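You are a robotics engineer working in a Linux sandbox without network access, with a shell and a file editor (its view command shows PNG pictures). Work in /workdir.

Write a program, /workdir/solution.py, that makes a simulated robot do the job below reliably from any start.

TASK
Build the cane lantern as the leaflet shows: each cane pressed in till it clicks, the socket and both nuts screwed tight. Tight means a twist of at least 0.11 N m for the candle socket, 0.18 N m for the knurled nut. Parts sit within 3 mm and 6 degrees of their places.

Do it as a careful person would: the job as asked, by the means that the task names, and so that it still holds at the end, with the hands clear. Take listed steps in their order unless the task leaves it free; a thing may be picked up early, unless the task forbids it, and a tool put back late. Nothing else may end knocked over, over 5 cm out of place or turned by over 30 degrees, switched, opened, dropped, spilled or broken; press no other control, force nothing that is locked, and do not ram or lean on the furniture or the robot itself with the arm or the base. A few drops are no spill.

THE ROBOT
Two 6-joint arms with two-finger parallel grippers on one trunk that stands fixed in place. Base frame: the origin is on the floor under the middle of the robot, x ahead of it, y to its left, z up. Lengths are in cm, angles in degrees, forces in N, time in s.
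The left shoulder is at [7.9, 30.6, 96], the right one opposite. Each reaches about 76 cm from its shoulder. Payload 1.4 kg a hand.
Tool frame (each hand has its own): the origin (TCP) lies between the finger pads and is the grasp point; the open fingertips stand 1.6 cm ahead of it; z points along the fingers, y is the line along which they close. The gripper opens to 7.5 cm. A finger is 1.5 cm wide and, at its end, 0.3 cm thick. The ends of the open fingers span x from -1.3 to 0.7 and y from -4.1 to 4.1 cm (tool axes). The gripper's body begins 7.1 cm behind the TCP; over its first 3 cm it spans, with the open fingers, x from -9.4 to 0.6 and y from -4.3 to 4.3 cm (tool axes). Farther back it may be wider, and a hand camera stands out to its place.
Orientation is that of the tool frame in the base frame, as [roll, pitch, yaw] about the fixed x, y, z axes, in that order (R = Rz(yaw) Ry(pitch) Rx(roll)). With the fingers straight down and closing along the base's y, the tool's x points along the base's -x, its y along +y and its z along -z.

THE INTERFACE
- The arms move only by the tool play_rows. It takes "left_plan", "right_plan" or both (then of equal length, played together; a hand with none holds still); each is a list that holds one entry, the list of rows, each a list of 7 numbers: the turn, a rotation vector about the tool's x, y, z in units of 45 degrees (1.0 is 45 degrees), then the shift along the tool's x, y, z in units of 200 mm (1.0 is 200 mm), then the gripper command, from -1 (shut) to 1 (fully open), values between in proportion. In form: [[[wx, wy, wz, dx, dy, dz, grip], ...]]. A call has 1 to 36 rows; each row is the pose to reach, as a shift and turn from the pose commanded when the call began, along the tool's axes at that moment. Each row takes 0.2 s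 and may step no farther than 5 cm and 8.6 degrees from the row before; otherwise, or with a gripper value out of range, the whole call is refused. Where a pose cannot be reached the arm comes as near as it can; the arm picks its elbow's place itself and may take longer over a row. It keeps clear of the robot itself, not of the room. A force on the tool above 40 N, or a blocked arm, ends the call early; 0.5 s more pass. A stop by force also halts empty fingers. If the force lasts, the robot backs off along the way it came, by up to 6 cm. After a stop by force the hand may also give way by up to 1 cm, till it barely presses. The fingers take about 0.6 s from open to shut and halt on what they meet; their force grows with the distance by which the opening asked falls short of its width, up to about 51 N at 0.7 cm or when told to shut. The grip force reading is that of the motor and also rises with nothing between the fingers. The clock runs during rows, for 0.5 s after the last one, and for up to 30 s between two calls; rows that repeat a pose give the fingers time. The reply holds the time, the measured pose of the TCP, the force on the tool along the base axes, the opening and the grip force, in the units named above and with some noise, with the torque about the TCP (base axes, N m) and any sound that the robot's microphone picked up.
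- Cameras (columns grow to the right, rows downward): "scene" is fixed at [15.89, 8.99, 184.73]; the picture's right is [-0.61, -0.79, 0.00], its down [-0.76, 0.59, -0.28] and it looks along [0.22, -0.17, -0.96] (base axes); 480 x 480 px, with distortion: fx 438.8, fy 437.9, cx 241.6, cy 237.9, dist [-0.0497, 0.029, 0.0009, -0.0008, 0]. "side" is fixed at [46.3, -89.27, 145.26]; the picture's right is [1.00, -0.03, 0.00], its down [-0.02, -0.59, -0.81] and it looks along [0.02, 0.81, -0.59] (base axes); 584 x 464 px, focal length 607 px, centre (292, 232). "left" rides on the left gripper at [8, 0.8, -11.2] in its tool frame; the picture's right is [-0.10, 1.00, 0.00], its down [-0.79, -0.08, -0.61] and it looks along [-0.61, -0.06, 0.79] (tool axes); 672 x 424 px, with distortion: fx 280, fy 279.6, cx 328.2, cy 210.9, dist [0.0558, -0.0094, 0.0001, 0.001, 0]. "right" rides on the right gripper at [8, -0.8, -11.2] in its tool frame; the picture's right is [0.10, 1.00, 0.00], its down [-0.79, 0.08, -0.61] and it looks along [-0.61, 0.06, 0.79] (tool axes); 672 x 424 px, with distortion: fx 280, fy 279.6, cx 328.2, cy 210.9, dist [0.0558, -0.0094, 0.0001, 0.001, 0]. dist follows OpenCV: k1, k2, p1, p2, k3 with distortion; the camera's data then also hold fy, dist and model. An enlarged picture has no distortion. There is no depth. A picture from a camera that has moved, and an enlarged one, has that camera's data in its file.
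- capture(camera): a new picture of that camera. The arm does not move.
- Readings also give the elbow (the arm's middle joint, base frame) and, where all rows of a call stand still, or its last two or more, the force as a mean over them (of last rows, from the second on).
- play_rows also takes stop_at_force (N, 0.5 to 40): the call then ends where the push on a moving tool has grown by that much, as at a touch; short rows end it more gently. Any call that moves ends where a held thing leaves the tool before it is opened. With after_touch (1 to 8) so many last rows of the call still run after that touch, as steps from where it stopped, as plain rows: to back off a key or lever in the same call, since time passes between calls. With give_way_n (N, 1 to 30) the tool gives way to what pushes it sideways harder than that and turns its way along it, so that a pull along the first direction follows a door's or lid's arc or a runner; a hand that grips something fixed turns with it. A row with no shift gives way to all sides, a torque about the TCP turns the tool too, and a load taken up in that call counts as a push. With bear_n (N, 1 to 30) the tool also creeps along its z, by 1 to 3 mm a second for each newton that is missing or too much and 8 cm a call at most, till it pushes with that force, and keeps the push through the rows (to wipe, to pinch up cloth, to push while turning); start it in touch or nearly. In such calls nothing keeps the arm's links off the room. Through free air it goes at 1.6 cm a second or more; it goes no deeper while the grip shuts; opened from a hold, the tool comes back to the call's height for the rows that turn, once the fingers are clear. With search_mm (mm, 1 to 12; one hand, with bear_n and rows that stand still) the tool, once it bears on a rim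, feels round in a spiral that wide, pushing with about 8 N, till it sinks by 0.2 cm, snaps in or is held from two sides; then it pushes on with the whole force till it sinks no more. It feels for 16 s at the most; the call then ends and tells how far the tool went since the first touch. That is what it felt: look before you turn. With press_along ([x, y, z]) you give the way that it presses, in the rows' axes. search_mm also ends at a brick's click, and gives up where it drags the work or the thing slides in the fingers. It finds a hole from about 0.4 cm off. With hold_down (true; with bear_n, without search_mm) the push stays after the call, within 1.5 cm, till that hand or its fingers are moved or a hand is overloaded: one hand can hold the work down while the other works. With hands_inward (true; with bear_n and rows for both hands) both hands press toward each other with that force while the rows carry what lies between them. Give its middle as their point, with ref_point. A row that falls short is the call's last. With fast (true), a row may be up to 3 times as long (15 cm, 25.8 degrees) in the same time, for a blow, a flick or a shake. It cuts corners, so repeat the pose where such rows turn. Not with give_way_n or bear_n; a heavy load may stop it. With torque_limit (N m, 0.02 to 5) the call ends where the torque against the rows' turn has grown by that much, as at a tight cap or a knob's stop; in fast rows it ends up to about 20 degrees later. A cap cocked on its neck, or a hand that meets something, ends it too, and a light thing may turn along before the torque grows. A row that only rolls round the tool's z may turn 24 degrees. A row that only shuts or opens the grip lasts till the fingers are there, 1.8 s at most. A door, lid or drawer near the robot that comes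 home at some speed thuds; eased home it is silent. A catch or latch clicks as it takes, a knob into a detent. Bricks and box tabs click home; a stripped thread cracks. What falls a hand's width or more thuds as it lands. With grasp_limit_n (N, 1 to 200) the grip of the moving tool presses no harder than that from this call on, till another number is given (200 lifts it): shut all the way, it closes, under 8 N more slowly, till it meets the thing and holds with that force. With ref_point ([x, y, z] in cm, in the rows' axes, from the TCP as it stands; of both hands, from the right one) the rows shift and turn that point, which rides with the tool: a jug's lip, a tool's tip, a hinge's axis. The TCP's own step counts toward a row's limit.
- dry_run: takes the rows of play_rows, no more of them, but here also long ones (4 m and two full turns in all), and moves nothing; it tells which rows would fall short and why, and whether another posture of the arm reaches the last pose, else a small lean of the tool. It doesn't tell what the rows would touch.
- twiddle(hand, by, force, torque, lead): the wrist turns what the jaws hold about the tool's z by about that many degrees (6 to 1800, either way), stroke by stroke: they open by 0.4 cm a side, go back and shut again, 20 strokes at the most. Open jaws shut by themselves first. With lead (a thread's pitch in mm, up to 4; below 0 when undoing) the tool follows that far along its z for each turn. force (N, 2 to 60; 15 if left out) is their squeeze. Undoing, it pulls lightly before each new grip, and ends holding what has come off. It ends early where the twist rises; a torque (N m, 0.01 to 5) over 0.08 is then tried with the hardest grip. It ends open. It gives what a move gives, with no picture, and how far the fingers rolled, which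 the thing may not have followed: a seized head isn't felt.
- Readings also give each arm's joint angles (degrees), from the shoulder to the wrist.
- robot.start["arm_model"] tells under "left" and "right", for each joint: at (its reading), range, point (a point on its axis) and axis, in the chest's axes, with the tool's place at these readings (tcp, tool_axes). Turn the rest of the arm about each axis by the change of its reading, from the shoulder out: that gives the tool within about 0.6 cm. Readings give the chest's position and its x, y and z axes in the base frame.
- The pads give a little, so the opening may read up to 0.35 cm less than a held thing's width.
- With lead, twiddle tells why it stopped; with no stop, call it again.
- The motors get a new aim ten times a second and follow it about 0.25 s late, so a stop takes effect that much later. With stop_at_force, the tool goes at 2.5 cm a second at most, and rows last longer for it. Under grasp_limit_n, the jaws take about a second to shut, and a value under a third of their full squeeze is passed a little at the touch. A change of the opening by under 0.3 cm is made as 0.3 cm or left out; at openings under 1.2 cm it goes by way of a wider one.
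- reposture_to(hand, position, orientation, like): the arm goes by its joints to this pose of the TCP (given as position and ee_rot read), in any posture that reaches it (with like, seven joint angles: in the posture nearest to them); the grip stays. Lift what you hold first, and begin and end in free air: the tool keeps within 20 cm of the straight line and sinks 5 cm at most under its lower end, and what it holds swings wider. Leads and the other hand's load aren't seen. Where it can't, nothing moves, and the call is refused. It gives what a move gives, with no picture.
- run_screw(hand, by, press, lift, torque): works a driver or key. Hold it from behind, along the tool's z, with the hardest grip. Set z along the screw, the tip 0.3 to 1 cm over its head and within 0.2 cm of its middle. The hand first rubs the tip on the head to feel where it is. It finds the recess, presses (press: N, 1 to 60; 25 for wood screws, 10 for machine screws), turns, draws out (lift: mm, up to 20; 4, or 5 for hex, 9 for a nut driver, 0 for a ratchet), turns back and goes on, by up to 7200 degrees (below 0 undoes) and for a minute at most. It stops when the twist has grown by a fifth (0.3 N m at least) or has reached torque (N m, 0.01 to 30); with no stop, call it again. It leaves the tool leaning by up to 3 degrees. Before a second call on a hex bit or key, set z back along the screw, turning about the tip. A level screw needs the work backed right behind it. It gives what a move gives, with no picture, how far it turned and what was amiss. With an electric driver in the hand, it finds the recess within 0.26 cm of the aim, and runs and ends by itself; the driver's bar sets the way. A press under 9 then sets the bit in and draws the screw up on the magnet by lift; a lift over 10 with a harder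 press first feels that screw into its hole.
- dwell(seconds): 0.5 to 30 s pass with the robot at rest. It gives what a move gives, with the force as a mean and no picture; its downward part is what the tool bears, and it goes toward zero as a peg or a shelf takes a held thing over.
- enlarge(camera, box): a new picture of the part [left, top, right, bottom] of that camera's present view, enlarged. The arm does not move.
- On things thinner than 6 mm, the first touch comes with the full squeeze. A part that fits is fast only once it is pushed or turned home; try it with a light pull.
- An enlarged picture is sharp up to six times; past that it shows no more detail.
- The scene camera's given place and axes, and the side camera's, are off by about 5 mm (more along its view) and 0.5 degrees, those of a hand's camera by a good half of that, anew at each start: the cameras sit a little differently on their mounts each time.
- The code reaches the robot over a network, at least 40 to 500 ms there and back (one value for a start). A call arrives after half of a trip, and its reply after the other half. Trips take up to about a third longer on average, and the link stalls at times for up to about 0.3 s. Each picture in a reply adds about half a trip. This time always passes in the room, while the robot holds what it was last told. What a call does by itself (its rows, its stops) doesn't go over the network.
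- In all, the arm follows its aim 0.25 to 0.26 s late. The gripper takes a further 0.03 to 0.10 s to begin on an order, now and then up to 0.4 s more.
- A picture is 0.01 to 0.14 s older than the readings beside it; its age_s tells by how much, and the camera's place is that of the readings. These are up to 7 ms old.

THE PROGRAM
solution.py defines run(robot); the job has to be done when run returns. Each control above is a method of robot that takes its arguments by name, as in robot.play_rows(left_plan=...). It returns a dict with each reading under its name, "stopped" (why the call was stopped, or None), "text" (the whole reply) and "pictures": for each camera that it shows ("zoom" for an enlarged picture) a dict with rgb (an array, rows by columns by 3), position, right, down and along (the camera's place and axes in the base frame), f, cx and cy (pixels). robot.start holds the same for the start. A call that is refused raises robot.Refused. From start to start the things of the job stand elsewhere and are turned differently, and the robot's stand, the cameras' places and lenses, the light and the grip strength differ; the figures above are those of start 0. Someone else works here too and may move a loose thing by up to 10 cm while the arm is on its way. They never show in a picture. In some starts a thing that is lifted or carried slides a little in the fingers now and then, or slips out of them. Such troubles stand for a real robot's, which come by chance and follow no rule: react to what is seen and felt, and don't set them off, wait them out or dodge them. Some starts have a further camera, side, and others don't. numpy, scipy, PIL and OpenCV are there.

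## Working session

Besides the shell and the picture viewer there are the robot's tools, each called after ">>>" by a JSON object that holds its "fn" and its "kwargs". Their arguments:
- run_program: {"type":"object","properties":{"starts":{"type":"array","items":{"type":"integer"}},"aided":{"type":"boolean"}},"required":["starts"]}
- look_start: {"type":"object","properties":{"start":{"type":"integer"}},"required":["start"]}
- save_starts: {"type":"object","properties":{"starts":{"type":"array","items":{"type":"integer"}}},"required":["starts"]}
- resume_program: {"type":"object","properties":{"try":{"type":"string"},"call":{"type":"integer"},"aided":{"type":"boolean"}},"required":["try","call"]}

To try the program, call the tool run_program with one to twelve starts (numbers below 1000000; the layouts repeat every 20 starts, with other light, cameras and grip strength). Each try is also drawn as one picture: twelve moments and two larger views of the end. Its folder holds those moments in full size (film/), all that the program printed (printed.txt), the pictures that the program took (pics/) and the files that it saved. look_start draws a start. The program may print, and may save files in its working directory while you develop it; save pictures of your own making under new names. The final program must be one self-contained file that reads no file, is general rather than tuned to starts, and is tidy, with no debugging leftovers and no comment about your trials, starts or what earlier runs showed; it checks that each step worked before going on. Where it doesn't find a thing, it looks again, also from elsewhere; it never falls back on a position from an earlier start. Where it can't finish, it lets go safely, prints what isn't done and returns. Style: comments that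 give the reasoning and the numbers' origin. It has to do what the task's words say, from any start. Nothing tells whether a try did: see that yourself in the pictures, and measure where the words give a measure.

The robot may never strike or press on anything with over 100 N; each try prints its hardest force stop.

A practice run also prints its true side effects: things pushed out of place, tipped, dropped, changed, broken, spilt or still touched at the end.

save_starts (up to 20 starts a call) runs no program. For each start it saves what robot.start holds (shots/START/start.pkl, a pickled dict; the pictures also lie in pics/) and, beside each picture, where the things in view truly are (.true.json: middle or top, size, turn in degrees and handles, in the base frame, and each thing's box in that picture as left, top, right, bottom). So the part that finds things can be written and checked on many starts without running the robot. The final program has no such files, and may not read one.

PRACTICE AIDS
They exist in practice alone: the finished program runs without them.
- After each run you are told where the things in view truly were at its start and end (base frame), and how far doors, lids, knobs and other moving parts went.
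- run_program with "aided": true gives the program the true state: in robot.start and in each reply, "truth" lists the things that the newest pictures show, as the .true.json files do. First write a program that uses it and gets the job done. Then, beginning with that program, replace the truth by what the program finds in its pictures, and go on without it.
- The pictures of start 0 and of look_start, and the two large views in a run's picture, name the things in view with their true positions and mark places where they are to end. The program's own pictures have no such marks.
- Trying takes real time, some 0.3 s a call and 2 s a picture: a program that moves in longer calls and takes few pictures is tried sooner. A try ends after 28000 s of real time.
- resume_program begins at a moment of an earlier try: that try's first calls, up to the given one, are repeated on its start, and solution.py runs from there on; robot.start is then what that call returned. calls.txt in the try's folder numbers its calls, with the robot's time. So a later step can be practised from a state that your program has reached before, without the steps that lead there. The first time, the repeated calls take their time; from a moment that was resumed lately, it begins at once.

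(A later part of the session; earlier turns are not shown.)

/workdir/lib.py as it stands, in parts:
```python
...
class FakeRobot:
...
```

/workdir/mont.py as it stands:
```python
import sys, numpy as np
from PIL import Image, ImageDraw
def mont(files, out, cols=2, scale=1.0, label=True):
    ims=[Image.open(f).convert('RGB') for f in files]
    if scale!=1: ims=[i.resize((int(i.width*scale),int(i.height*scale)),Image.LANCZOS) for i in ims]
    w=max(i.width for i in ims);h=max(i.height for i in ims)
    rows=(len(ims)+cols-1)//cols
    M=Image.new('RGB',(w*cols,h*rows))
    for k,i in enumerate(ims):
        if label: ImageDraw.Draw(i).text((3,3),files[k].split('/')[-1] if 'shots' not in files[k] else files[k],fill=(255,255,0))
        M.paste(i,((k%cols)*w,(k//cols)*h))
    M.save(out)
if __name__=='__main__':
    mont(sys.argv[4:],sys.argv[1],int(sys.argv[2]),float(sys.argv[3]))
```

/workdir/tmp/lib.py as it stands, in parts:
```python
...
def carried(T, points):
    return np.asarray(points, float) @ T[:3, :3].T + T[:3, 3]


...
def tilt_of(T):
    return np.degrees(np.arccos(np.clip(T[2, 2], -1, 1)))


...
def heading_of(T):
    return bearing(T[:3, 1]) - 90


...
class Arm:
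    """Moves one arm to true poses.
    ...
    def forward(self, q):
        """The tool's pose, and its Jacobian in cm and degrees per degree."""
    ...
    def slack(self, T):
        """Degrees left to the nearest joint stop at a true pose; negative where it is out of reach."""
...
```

View /workdir/tmp/m.jpg

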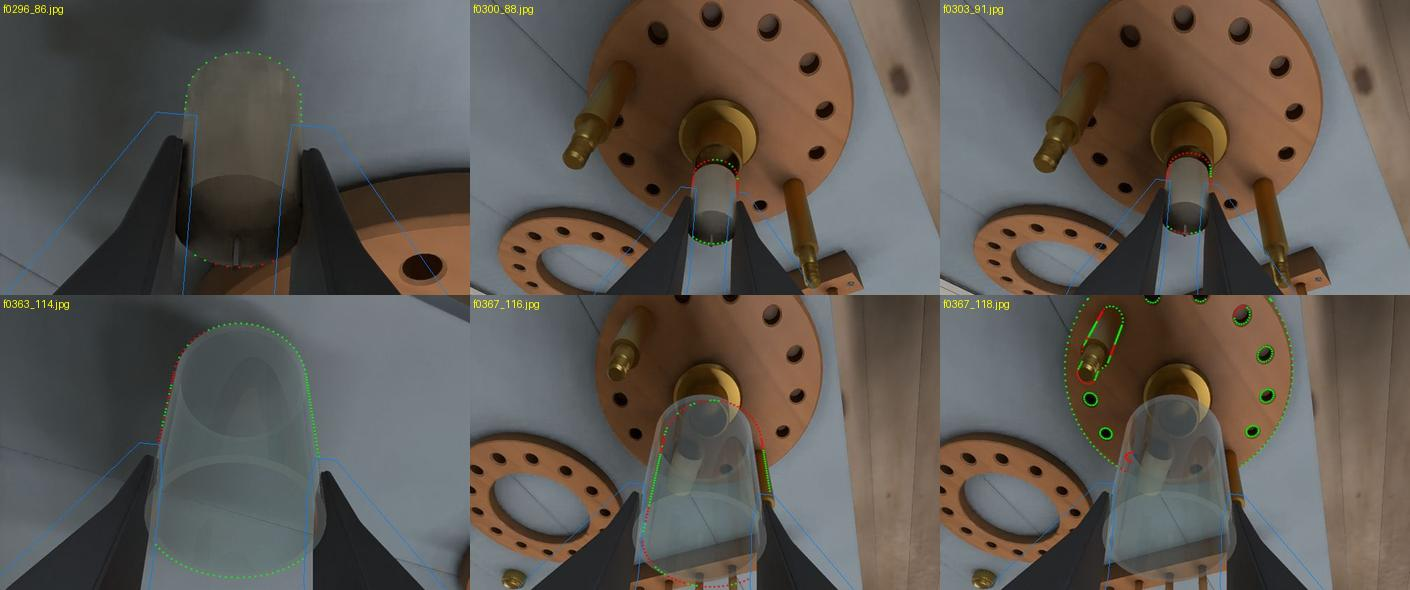

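```bash
cd /workdir; R=runs/024_start0; ls $R | grep "^f04[0-3]" | tr '\n' ' '; python3 mont.py tmp/m.jpg 3 0.7 $R/f0393_122.jpg $R/f0397_124.jpg $R/f0400_*.jpg $R/f0423_*.jpg $(ls $R/f0415*.jpg $R/f0427* | head -2) ; grep "f0393\|f0397\|f0423\|f0427" $R/log.txt
```

```text
f0400_127.jpg f0400_128.jpg f0400_129.jpg f0415_130.jpg f0423_131.jpg f0423_132.jpg f0425_133.jpg f0427_134.jpg f0427_135.jpg f0430_136.jpg f0430_137.jpg [393 683s]    fit f0393_122.jpg r0.5 sup 0.75 n 68 step [ 0.09  0.02  0.13  0.29 -0.15 -0.22]
[397 693s]    fit f0397_124.jpg r0.5 sup 0.58 n 66 step [-0.13 -0.22 -0.14 -0.07  1.53  0.05]
[397 693s]    fit f0397_125.jpg r0.5 sup 0.59 n 66 step [ 0.22 -0.2  -0.69  0.23  0.07 -0.17]
[397 693s]    fit f0397_126.jpg r7.8 sup 0.87 n 323 step [-0.04  0.04  0.05 -0.01 -0.24 -0.15]
[423 734s]    fit f0423_131.jpg r0.5 sup 0.56 n 71 step [ 0.01  0.04  0.05  0.64  0.42 -0.48]
[423 734s]    fit f0423_132.jpg r0.5 sup 0.78 n 68 step [-0.23  0.02  0.36 -0.44 -8.3   0.26]
[427 744s]    fit f0427_134.jpg r0.5 sup 0.76 n 68 step [-0.02  0.02  0.02  0.2  -0.55 -0.09]
[427 744s]    fit f0427_135.jpg r7.8 sup 0.93 n 344 step [-0.03  0.03  0.09 -0.07 -0.3  -0.14]
```

View /workdir/tmp/m.jpg

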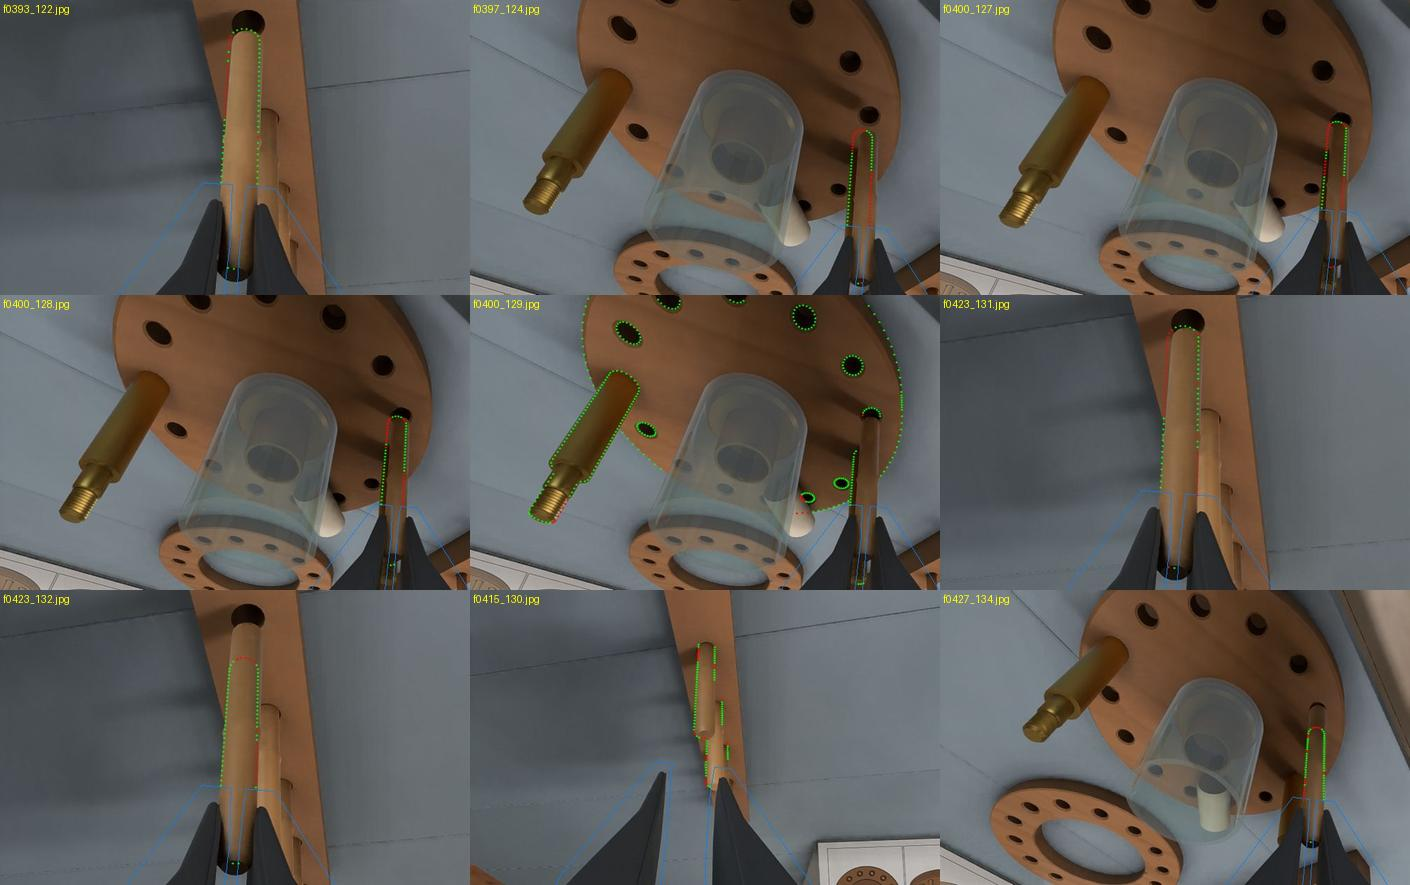

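```bash
cd /workdir; python3 - <<'E'
from lib import *
st=pickle.load(open('shots/13/start.pkl','rb'));a=Arm(FakeRobot(st),'left')
P=pickle.load(open('runs/024_start13/plays.pkl','rb'))
for p in P[-1:]: 
    for q in (p[2],p[3][-1],p[4]): T=a.forward(q)[0];print(p[0],q,T[:3,3],heading_of(T),180-tilt_of(T),a.slack(T))
out=sum([pickle.load(open('runs/023_start%d/dry.pkl'%k,'rb')) for k in(0,4,9)],[])
for s,T,q,t in sorted(out,key=lambda o:o[2][1]):
    if q[2]>128 and np.linalg.norm(carried(T,[[8,0,-11.2],[-9,0,-8],[0,0,-20]])[:,:2],axis=1).min()>19 and q[1]>-45 and('body' in t or q[2]>140): print(int('body' in t),*q.round().astype(int),end=' | ')
E
```

```text
left [ 21.  -12.9 118.6  66.4  81.2 -42.5] [26.16 22.68 96.38] -64.24823156506827 11.803619860945133 18.199089428789332
left [ 31.17 -13.48 139.36  55.15  89.88   1.96] [18.22 22.4  88.23] -29.238623697704632 1.035832368408677 7.274939085875701
left [ 29.34 -13.52 135.75  57.14  88.23  -5.53] [19.59 22.26 89.6 ] -34.92373844001991 1.87899213356161 14.486672485776296
1 -10 -43 150 77 110 101 | 1 -15 -43 138 85 100 91 | 0 52 -40 147 46 77 -23 | 1 43 -38 149 68 90 -52 | 1 -46 -37 149 58 72 -60 | 0 -38 -37 147 54 78 -37 | 1 50 -34 143 52 95 15 | 1 -4 -34 137 77 90 10 | 0 41 -33 143 61 72 -64 | 1 -15 -32 146 46 95 15 | 1 -2 -29 149 69 72 -116 | 0 -34 -28 141 28 101 14 | 0 -28 -27 143 56 96 37 | 0 -54 -25 140 56 86 -26 | 0 -52 -24 150 33 68 -44 | 0 -29 -23 141 46 103 39 | 0 27 -22 145 28 86 -6 | 1 21 -20 147 52 90 47 | 0 -9 -17 148 25 72 -33 | 0 -26 -17 140 47 95 28 | 0 -56 -15 148 38 87 -16 | 0 32 -15 142 39 52 -67 | 0 -26 -15 146 10 94 5 | 0 -67 -15 142 35 81 -25 | 0 -11 -14 147 28 96 17 | 0 -9 -13 146 18 98 15 | 0 -27 -13 150 34 85 -28 | 1 29 -12 146 36 91 3 | 0 -50 -7 141 19 78 -21 | 0 4 -7 140 39 84 -35 | 0 24 -4 148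 34 110 85 | 0 28 -2 146 37 110 90 | 0 -14 -1 143 8 116 36 | 1 -57 0 143 35 100 79 | 0 -21 1 140 9 89 -1 | 1 40 4 149 30 80 -107 | 1 48 4 145 30 90 -2 | 1 57 5 149 17 94 23 | 0 -40 5 140 5 95 10 | 0 -30 7 144 7 69 -42 | 1 38 10 143 11 101 34 | 1 32 10 149 21 110 91 | 0 13 11 146 31 108 117 | 0 3 11 142 30 70 -102 | 0 -42 12 145 -2 123 51 | 0 9 14 142 5 96 16 | 0 -36 15 141 -8 115 33 | 0 27 15 142 18 99 60 | 0 -16 16 148 -12 100 18 | 0 22 16 145 -1 92 6 | 0 -42 18 144 9 51 -75 | 
```

```bash
cd /workdir && ls && wc -l src/* && cat mk.sh && cat src/a_geom.py src/b_parts.py
```

```text
bot.py
cam.py
dev_hooks.py
dev_tiles.py
exp1.py
exp2.py
exp3.py
exp4.py
exp5.py
fit0.py
fit1.py
kin.py
lib.py
meas.py
mk.sh
mont.py
pics
runs
shots
solution.py
src
start0
t1.py
t10.py
t11.py
t12.py
t13.py
t14.py
t15.py
t16.py
t17.py
t18.py
t19.py
t2.py
t20.py
t21.py
t22.py
t23.py
t24.py
t25.py
t3.py
t4.py
t5.py
t6.py
t7.py
t8.py
t9.py
tmp
x1.py
x10.py
x11.py
x12.py
x2.py
x3.py
x4.py
x5.py
x6.py
x7.py
x8.py
x9.py
  107 src/a_geom.py
  110 src/b_parts.py
   76 src/c_view.py
  138 src/d_fit.py
  264 src/e_arm.py
  142 src/f_survey.py
  262 src/g_bench.py
  281 src/h_hands.py
  230 src/i_build.py
 1610 total
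#!/bin/bash
# mk.sh [dev script]: build solution.py
cd /workdir; cat src/[a-z]_*.py > solution.py
[ -n "$1" ] && cat dev_hooks.py $1 >> solution.py
python3 -c "import ast;ast.parse(open('solution.py').read())" && wc -l solution.py
"""Build the cane lantern: socket, candle, glass, twelve canes, ring and two nuts.

Lengths are in cm and angles in degrees unless a name says otherwise.  Poses are 4x4 matrices in the base
frame.  The scene camera finds the parts to about a centimetre.  Everything finer is seen by the hand that does
the work, by fitting a part's outline to an enlarged picture shortly before it is taken or put down.
"""
from collections import namedtuple
from contextlib import contextmanager
from functools import lru_cache
from itertools import product

import cv2
import numpy as np
from scipy.ndimage import gaussian_filter1d
from scipy.spatial import ConvexHull

UP = np.array([0.0, 0.0, 1.0])


class Setback(Exception):
    """A step did not work; whoever catches this looks again and has another go."""


class Lost(Setback):
    """A thing is not where it was last seen, so the whole table has to be looked over."""


# ---------------------------------------------------------------- geometry

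def rot(vector):
    """The rotation matrix of a rotation vector in degrees."""
    return cv2.Rodrigues(np.radians(np.asarray(vector, float)))[0]


def rotvec(R):
    return np.degrees(cv2.Rodrigues(np.ascontiguousarray(R))[0].ravel())


def squared_up(M):
    """The rotation nearest to a matrix of rounded axes."""
    U, _, V = np.linalg.svd(M)
    return U @ V


def frame(position=(0, 0, 0), R=None):
    T = np.eye(4)
    T[:3, 3] = position
    if R is not None:
        T[:3, :3] = R
    return T


def inv(T):
    return frame(-T[:3, :3].T @ T[:3, 3], T[:3, :3].T)


def carried(T, points):
    return np.asarray(points, float) @ T[:3, :3].T + T[:3, 3]


def nudged(T, step):
    """T shifted by step[:3] and turned about its own origin by step[3:], both along the base axes."""
    return frame(T[:3, 3] + step[:3], rot(step[3:6]) @ T[:3, :3])


def gap_to(T, goal):
    """The step that nudges T onto goal."""
    return np.r_[goal[:3, 3] - T[:3, 3], rotvec(goal[:3, :3] @ T[:3, :3].T)]


def raised(T, height):
    return frame(T[:3, 3] + height * UP, T[:3, :3])


def upright(position, yaw=0.0):
    return frame(position, rot(yaw * UP))


def bearing(vector):
    return np.degrees(np.arctan2(vector[1], vector[0]))


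def toward(angle):
    a = np.radians(angle)
    return np.stack([np.cos(a), np.sin(a), 0 * a], -1)


def wrapped(angle, period=360.0):
    return (angle + period / 2) % period - period / 2


def tilt_of(T):
    return np.degrees(np.arccos(np.clip(T[2, 2], -1, 1)))


def flat_distance(a, b):
    return np.linalg.norm((np.asarray(a) - b)[..., :2], axis=-1)


def hand_pose(position, heading, lean=0.0):
    """Fingers down and closing level, leaning forward by lean; the camera looks along heading."""
    return frame(position, rot(heading * UP) @ rot([0, -lean, 0]) @ np.diag([-1.0, 1.0, -1.0]))


def heading_of(T):
    return bearing(T[:3, 1]) - 90


# ---------------------------------------------------------------- the parts

# Pictures are turned into three tones (see tones_of).  A material is the mix of them that steps down by about 1
# from a part to what lies behind it.
WOOD = (1.2, 0.0, 0.0)
BRASS = (0.0, 4.0, 0.0)
BAMBOO = (0.5, 10.0, 0.0)  # yellower than the wood, so that it shows against the foot as well
WAX = (4.0, 0.0, 0.7)
PANE = (0.0, 35.0, 0.0)
SHADE = (0.0, 0.0, -1.5)
NOTHING = (0.0, 0.0, 0.0)


class Shape:
    """A part as upright barrels (x, y, radius, bottom, top, material) and holes (x, y, radius, z, material).

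    The origin is the middle of its underside.  Screens are barrels that hide edges but are not fitted.
    """

    def __init__(self, barrels=(), holes=(), screens=()):
        self.barrels, self.holes, self.screens = list(barrels), list(holes), list(screens)

    def __add__(self, other):
        return Shape(self.barrels + other.barrels, self.holes + other.holes, self.screens + other.screens)

    def at(self, offset):
        x, y, z = offset
        shifted = [[(a + x, b + y, r, low + z, high + z, m) for a, b, r, low, high, m in group]
                   for group in (self.barrels, self.screens)]
        return Shape(shifted[0], [(a + x, b + y, r, h + z, m) for a, b, r, h, m in self.holes], shifted[1])

    def as_screen(self):
        return Shape(screens=self.barrels + self.screens)

    @property
    def radius(self):
        return max(np.hypot(x, y) + r for x, y, r, *_ in self.barrels)

    @property
    def height(self):
        return max(barrel[4] for barrel in self.barrels)

    def hull(self, margin):
        """Points round the part, with a margin."""
        ring = toward(np.arange(0, 360, 30))
        return np.vstack([[x, y, z] + (r + margin) * ring for x, y, r, low, high, _ in self.barrels for z in (low, high)])


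# Sizes were measured in enlarged pictures.  Foot and ring share 14 stations; the posts stand at 0 and 7.
PLATE_RADIUS, RING_BORE, STATION_RADIUS = 7.8, 4.6, 6.2
FOOT_TOP, RING_HEIGHT, POST_SHOULDER, POST_TOP = 1.8, 1.4, 7.6, 10.0
CANE_RADIUS, CANE_LENGTH, CANE_SEAT = 0.45, 8.2, 0.6  # a cane ends as high above the table in rack and foot
RACK_TOP, RACK_PITCH, RACK_SIZE = 2.4, 3.8, (23.0, 3.3)
STATION_ANGLES = np.arange(14) * 360 / 14
STATIONS = STATION_RADIUS * toward(STATION_ANGLES)
POSTS = (0, 7)
HOLES = [k for k in range(14) if k not in POSTS]

# The outlines end where the chamfers begin, a little short of the faces.
POST = Shape([(0, 0, 0.64, FOOT_TOP, POST_SHOULDER, BRASS), (0, 0, 0.39, POST_SHOULDER, POST_TOP - 0.05, BRASS)])
BARE_FOOT = Shape([(0, 0, 7.78, 0.2, FOOT_TOP - 0.15, WOOD)]) + POST.at(STATIONS[0]) + POST.at(STATIONS[7])
FOOT_HOLE = Shape(holes=[(0, 0, 0.45, FOOT_TOP - 0.05, SHADE)])
FOOT = sum((FOOT_HOLE.at(STATIONS[k]) for k in HOLES), BARE_FOOT)
RING = Shape([(0, 0, 7.78, 0.1, RING_HEIGHT - 0.1, WOOD)],
             [(x, y, 0.49, RING_HEIGHT - 0.15, SHADE) for x, y, _ in STATIONS])
CANE = Shape([(0, 0, CANE_RADIUS, 0.22, CANE_LENGTH - 0.22, BAMBOO)])
SOCKET = Shape([(0, 0, 2.39, 0, 0.23, BRASS), (0, 0, 1.38, 0.4, 2.95, BRASS)])
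CANDLE = Shape([(0, 0, 1.1, 0, 3.35, WAX)])
GLASS = Shape([(0, 0, 2.78, 0, 7.6, PANE)])
NUT = Shape([(0, 0, 1.25, 0, 1.05, BRASS), (0, 0, 0.69, 1.2, 1.51, BRASS)])

RACK_PLACES = np.array([[(k - 2.5) * RACK_PITCH, 0, CANE_SEAT] for k in range(6)])


def rack_with(places):
    """A rack with canes in these of its six places; its block is a row of screens."""
    block = Shape(screens=[(x, 0, 1.8, 0, RACK_TOP, NOTHING) for x in np.linspace(-10.2, 10.2, 13)])
    empty = Shape(holes=[(0, 0, 0.48, RACK_TOP - CANE_SEAT, SHADE)])
    return sum(((CANE if k in places else empty).at(place) for k, place in enumerate(RACK_PLACES)), block)


FULL_RACK = rack_with(range(6))

# How a part is taken: the height of the fingertips on it, its width there, the opening that clears it, the squeeze
# and its weight (N); where it is pinched, from which headings, and the turn after which it looks the same.
# The foot is carried by a post and the ring by its wall, both with the pads across the lever of their weight.
Grasp = namedtuple('Grasp', 'tip width opening force weight pinch headings period', defaults=[np.zeros(3), (0,), 0])
GRASPS = {'foot': Grasp(5.6, 1.3, 3.2, 200, 4.0, STATIONS[0], (90, 65, 115, -90, -65, -115), 180),
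          'ring': Grasp(0.3, 3.2, 4.6, 200, 1.0, STATIONS[0], (90, -90), 360 / 14),
          'socket': Grasp(1.3, 2.8, 4.2, 30, 0.8), 'candle': Grasp(2.2, 2.2, 3.8, 15, 0.1),
          'glass': Grasp(5.4, 5.6, 7.5, 15, 0.8), 'nut': Grasp(0.3, 2.6, 4.0, 30, 0.5),
          'cane': Grasp(6.5, 0.9, 2.2, 200, 0.0)}

# How a part goes onto the lantern: its seat's height over the table, how far above that it would land on a miss
# (mouth), and how far above it a light push leaves it once it has gone in (rest).  twist is the least that the
# task calls tight, in N m.
Fitting = namedtuple('Fitting', 'seat mouth rest twist', defaults=[0])
FITTINGS = {'socket': Fitting(FOOT_TOP, 1.05, 0.4, 0.11), 'candle': Fitting(FOOT_TOP + 1.2, 1.8, 0.0),
             'glass': Fitting(FOOT_TOP, 0.4, 0.0), 'cane': Fitting(CANE_SEAT, FOOT_TOP - CANE_SEAT, 0.1),
             'ring': Fitting(POST_SHOULDER, POST_TOP - POST_SHOULDER, 0.0),
             'nut': Fitting(POST_SHOULDER + RING_HEIGHT, 1.0, 0.5, 0.18)}


def kind_of(name):
    return name.split()[0]


def grasp_of(name):
    return GRASPS[kind_of(name)]
```

```bash
cd /workdir && cat src/c_view.py src/d_fit.py
```

```text
# ---------------------------------------------------------------- pictures

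class View:
    """A picture with its camera."""

    def __init__(self, picture, pose=None):
        self.rgb = picture.get('rgb')
        self.pose = self.stated_pose(picture) if pose is None else pose
        self.f = np.array([picture['f'], picture.get('fy', picture['f'])], float)
        self.centre = np.array([picture['cx'], picture['cy']], float)
        self.dist = np.array(picture.get('dist', [0] * 5), float)
        self.size = np.array(self.rgb.shape[1::-1])
        self.fingers = []  # corner points of each finger, if the camera rides on a hand
        self._tones = None

    @staticmethod
    def stated_pose(picture):
        axes = np.array([picture['right'], picture['down'], picture['along']], float).T
        return frame(picture['position'], squared_up(axes))

    @property
    def tones(self):
        if self._tones is None:
            self._tones = tones_of(cv2.GaussianBlur(self.rgb.astype(np.float32), (0, 0), 1.0))
        return self._tones

    def project(self, points):
        X = (np.asarray(points, float) - self.pose[:3, 3]) @ self.pose[:3, :3]
        depth = np.maximum(X[..., 2], 0.5)
        x, y = X[..., 0] / depth, X[..., 1] / depth
        if self.dist.any():
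            k1, k2, p1, p2, k3 = self.dist
            r = np.minimum(x * x + y * y, 2.5)  # beyond the picture's corners the polynomial would fold back
            g = 1 + r * (k1 + r * (k2 + r * k3))
            x, y = x * g + 2 * p1 * x * y + p2 * (r + 2 * x * x), y * g + p1 * (r + 2 * y * y) + 2 * p2 * x * y
        return np.stack([x, y], -1) * self.f + self.centre

    def shows(self, pixels, margin=0):
        return np.all((pixels >= margin) & (pixels <= self.size - 1 - margin), axis=-1)

    def covered(self, pixels):
        """Which pixels show a finger."""
        hidden = np.zeros(len(pixels), bool)
        for corners in self.fingers:
            sides = ConvexHull(self.project(corners)).equations
            hidden |= np.all(pixels @ sides[:, :2].T + sides[:, 2] < 0, 1)
        return hidden

    def pixels_per_cm(self, point):
        return self.f[0] / max((point - self.pose[:3, 3]) @ self.pose[:3, 2], 1.0)

    def box_round(self, points):
        """The part of the picture that holds these points, or None if they are out of sight."""
        pixels = self.project(points)
        low, high = np.maximum(pixels.min(0), 0), np.minimum(pixels.max(0), self.size)
        return [int(v) for v in np.r_[low, high]] if np.all(high - low > 12) else None


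WARM, GREEN, LIGHT = 0, 1, 2


def tones_of(rgb):
    """Log colour ratios, which shade and exposure hardly change, and log brightness.

    Against the blue-grey table WARM is about +1 for wood and brass and +0.2 for the candle.  GREEN is about
    +0.3 for brass, -0.05 for wood and +0.03 for the glass.
    """
    r, g, b = np.log(np.moveaxis(rgb, -1, 0) + 8)
    return np.stack([r - b, g - (r + b) / 2, (r + g) / 2], -1).astype(np.float32)


def sampled(image, pixels):
    pixels = pixels.astype(np.float32)
    return cv2.remap(image, pixels[..., 0], pixels[..., 1], cv2.INTER_LINEAR, borderMode=cv2.BORDER_REPLICATE)


# ---------------------------------------------------------------- fitting a part's outline to a picture

def ray_hits(eye, points, barrel, margin):
    """Where the rays from eye through points enter a barrel: 1 at the point itself, inf for a miss."""
    x, y, radius, low, high = barrel[:5]
    start, ray = eye[:2] - [x, y], points - eye
    a, b = np.sum(ray[:, :2] ** 2, 1) + 1e-9, ray[:, :2] @ start
    square = b * b - a * (start @ start - (radius + margin) ** 2)
    half = np.sqrt(np.maximum(square, 0)) / a
    levels = (np.array([[low - margin], [high + margin]]) - eye[2]) / (ray[:, 2] + 1e-9)
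    enter, leave = np.maximum(-b / a - half, levels.min(0)), np.minimum(-b / a + half, levels.max(0))
    return np.where((square > 0) & (enter < leave), enter, np.inf)


def outline(shape, eye):
    """Points on the edges that are seen from eye, with their tangents, outward directions and materials."""
    def circle(x, y, radius, z):
        out = toward(np.linspace(0, 360, int(np.clip(30 * radius, 20, 120)), endpoint=False))
        return [x, y, z] + radius * out, np.cross(UP, out), out

    edges = []
    for index, (x, y, radius, low, high, material) in enumerate(shape.barrels):
        for z, side in ((high, -1), (low, 1)):  # from above, the far half of the top and the near half of the base
            points, along, out = circle(x, y, radius, z)
            seen = side * np.sum((eye - points) * out, 1) > 0
            edges.append((points[seen], along[seen], out[seen], material, index))
        distance = flat_distance(eye, [x, y, 0])
        heights = np.arange(low + 0.1, high, 0.2)[:, None]
        for side in (-1, 1) if distance > radius else ():
            out = toward(bearing(eye - [x, y, 0]) + side * np.degrees(np.arccos(radius / distance)))
            points = [x, y, 0] + radius * out + heights * UP
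            edges.append((points, 0 * points + UP, 0 * points + out, material, index))
    edges += [(*circle(*hole[:4]), hole[4], -1) for hole in shape.holes]

    points, along, out = (np.vstack([edge[k] for edge in edges]) for k in range(3))
    materials = np.vstack([np.tile(edge[3], (len(edge[0]), 1)) for edge in edges])
    owner = np.concatenate([np.full(len(edge[0]), edge[4]) for edge in edges])
    seen = np.ones(len(points), bool)
    for index, barrel in enumerate(shape.barrels + shape.screens):
        in_front = ray_hits(eye, points, barrel, 0.1) < 0.96
        alike = np.all(materials == barrel[5], 1) & (ray_hits(eye, points, barrel, 0.05) < np.inf)
        seen &= (owner == index) | ~(in_front | alike)
    return points[seen], along[seen], out[seen], materials[seen]


class Fit:
    """The pose at which a shape matches a picture, starting from a guess that may be reach cm off.

    spread holds how far the pose may be expected to differ from the guess: three shifts and three turns, along
    and about the axes of the frame `about` (the part's own if none is given).  support is the share of the
    outline in sight that has an edge on it.
    """

    def __init__(self, view, shape, guess, spread, reach, about=None):
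        self.view, self.shape, self.guess, self.spread = view, shape, guess, np.array(spread, float)
        self.about = guess if about is None else about
        self.step = np.zeros(6)
        self.scale = view.pixels_per_cm(carried(guess, shape.height / 2 * UP))
        self.support, self.count = 0.0, 0
        if not self.trace():
            return
        span = min(reach, 0.25 + reach / 5)
        if reach > span:
            self.adjust(self.normals @ self.best_shift(reach), np.ones(self.count), reach)
        for span in (span, span, max(span / 2, 0.15), 0.15, 0.1):
            if not self.trace():
                return
            self.adjust(*self.find_edges(span), span / 4)
        if self.trace():
            offsets, weights = self.find_edges(0.2)
            self.on_edge = (weights > 0.5) & (np.abs(offsets) < 0.8 + 0.05 * self.scale)
            self.support = self.on_edge.mean()

    def pose_at(self, step):
        return self.about @ frame(step[:3], rot(step[3:])) @ inv(self.about) @ self.guess

    @property
    def pose(self):
        return self.pose_at(self.step)

    def trace(self):
        """Project the outline at the present pose; False if too little of it is in sight."""
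        view, pose = self.view, self.pose
        points, along, out, materials = outline(self.shape, carried(inv(pose), view.pose[:3, 3]))
        pixels, ahead, outside = (view.project(carried(pose, points + 0.01 * d)) for d in (0, along, out))
        normals = (ahead - pixels)[:, ::-1] * [1, -1]
        normals /= np.linalg.norm(normals, axis=1)[:, None] + 1e-12
        normals *= np.sign(np.sum(normals * (outside - pixels), 1))[:, None]
        seen = view.shows(pixels, 4) & ~view.covered(pixels)
        self.points, self.pixels, self.normals, self.materials = points[seen], pixels[seen], normals[seen], materials[seen]
        self.count = seen.sum()
        return self.count >= 12

    def best_shift(self, reach):
        """The shift in the picture that puts most of the outline on edges, tried in a shrunken copy."""
        shrink = min(1.0, (3 + 8 / reach) / self.scale)
        small = cv2.GaussianBlur(cv2.resize(self.view.tones, None, fx=shrink, fy=shrink, interpolation=cv2.INTER_AREA), (0, 0), 1)
        steps = np.arange(-int(reach * self.scale * shrink), int(reach * self.scale * shrink) + 1)
        shifts = np.stack(np.meshgrid(steps, steps), -1).reshape(-1, 2)
        places = (self.pixels[:, None] + 0.5) * shrink - 0.5 + shifts
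        drop = sampled(small, places - self.normals[:, None]) - sampled(small, places + self.normals[:, None])
        score = np.clip(np.einsum('nsc,nc->ns', drop, self.materials), -0.1, 0.5).mean(0)
        return shifts[np.argmax(score * (1 - 0.1 * np.sum(shifts ** 2, 1) / steps[-1] ** 2))] / shrink

    def find_edges(self, span):
        """How many pixels outward of each outline point the clearest edge lies, and a weight for it."""
        blur = max(1.0, 0.025 * self.scale, 0.1 * span * self.scale)
        pitch = blur / 3
        rim = 8  # samples at either end that only feed the smoothing
        half = int(span * self.scale / pitch) + 1
        offsets = np.arange(-half - rim, half + rim + 1) * pitch
        line = self.pixels[:, None] + self.normals[:, None] * offsets[:, None]
        beside = self.normals[:, None, ::-1] * [1, -1] * blur
        tones = np.mean([sampled(self.view.tones, line + k * beside) for k in (-1.5, 0, 1.5)], 0)
        profile = np.einsum('nsc,nc->ns', tones, self.materials)
        drop = -gaussian_filter1d(profile, 3, order=1)[:, rim:-rim] * 3 * np.hypot(1, 1.4 / blur) * np.sqrt(2 * np.pi)
        offsets = offsets[rim:-rim]
        peak = np.argmax((drop * (1 - 0.5 * (offsets / offsets[-1]) ** 2))[:, 1:-1], 1) + 1
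        before, top, after = (drop[np.arange(len(peak)), peak + k] for k in (-1, 0, 1))
        between = np.clip((before - after) / np.minimum(2 * (before - 2 * top + after), -1e-9), -1, 1)
        return offsets[peak] + between * pitch, np.clip(top / 0.3, 0, 1) ** 2

    def adjust(self, offsets, weights, tolerance):
        """Move the pose so that the outline goes out by offsets, heeding misses beyond tolerance (cm) less."""
        def misses(step):
            moved = self.view.project(carried(self.pose_at(step), self.points)) - self.pixels
            return (np.sum(moved * self.normals, 1) - offsets) / self.scale

        # Neighbouring points err alike, so the whole outline counts as 20 measurements of 0.03 cm each.
        worth = weights * 20 / self.count / max(0.03, tolerance / 2) ** 2
        for _ in range(4):
            miss = misses(self.step)
            slopes = np.stack([misses(self.step + 0.01 * unit) - miss for unit in np.eye(6)], 1) / 0.01
            weighted = slopes.T * worth / (1 + (miss / tolerance) ** 2)
            self.step = self.step - np.linalg.solve(weighted @ slopes + np.diag(self.spread ** -2),
                                                    weighted @ miss + self.step / self.spread ** 2)
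```

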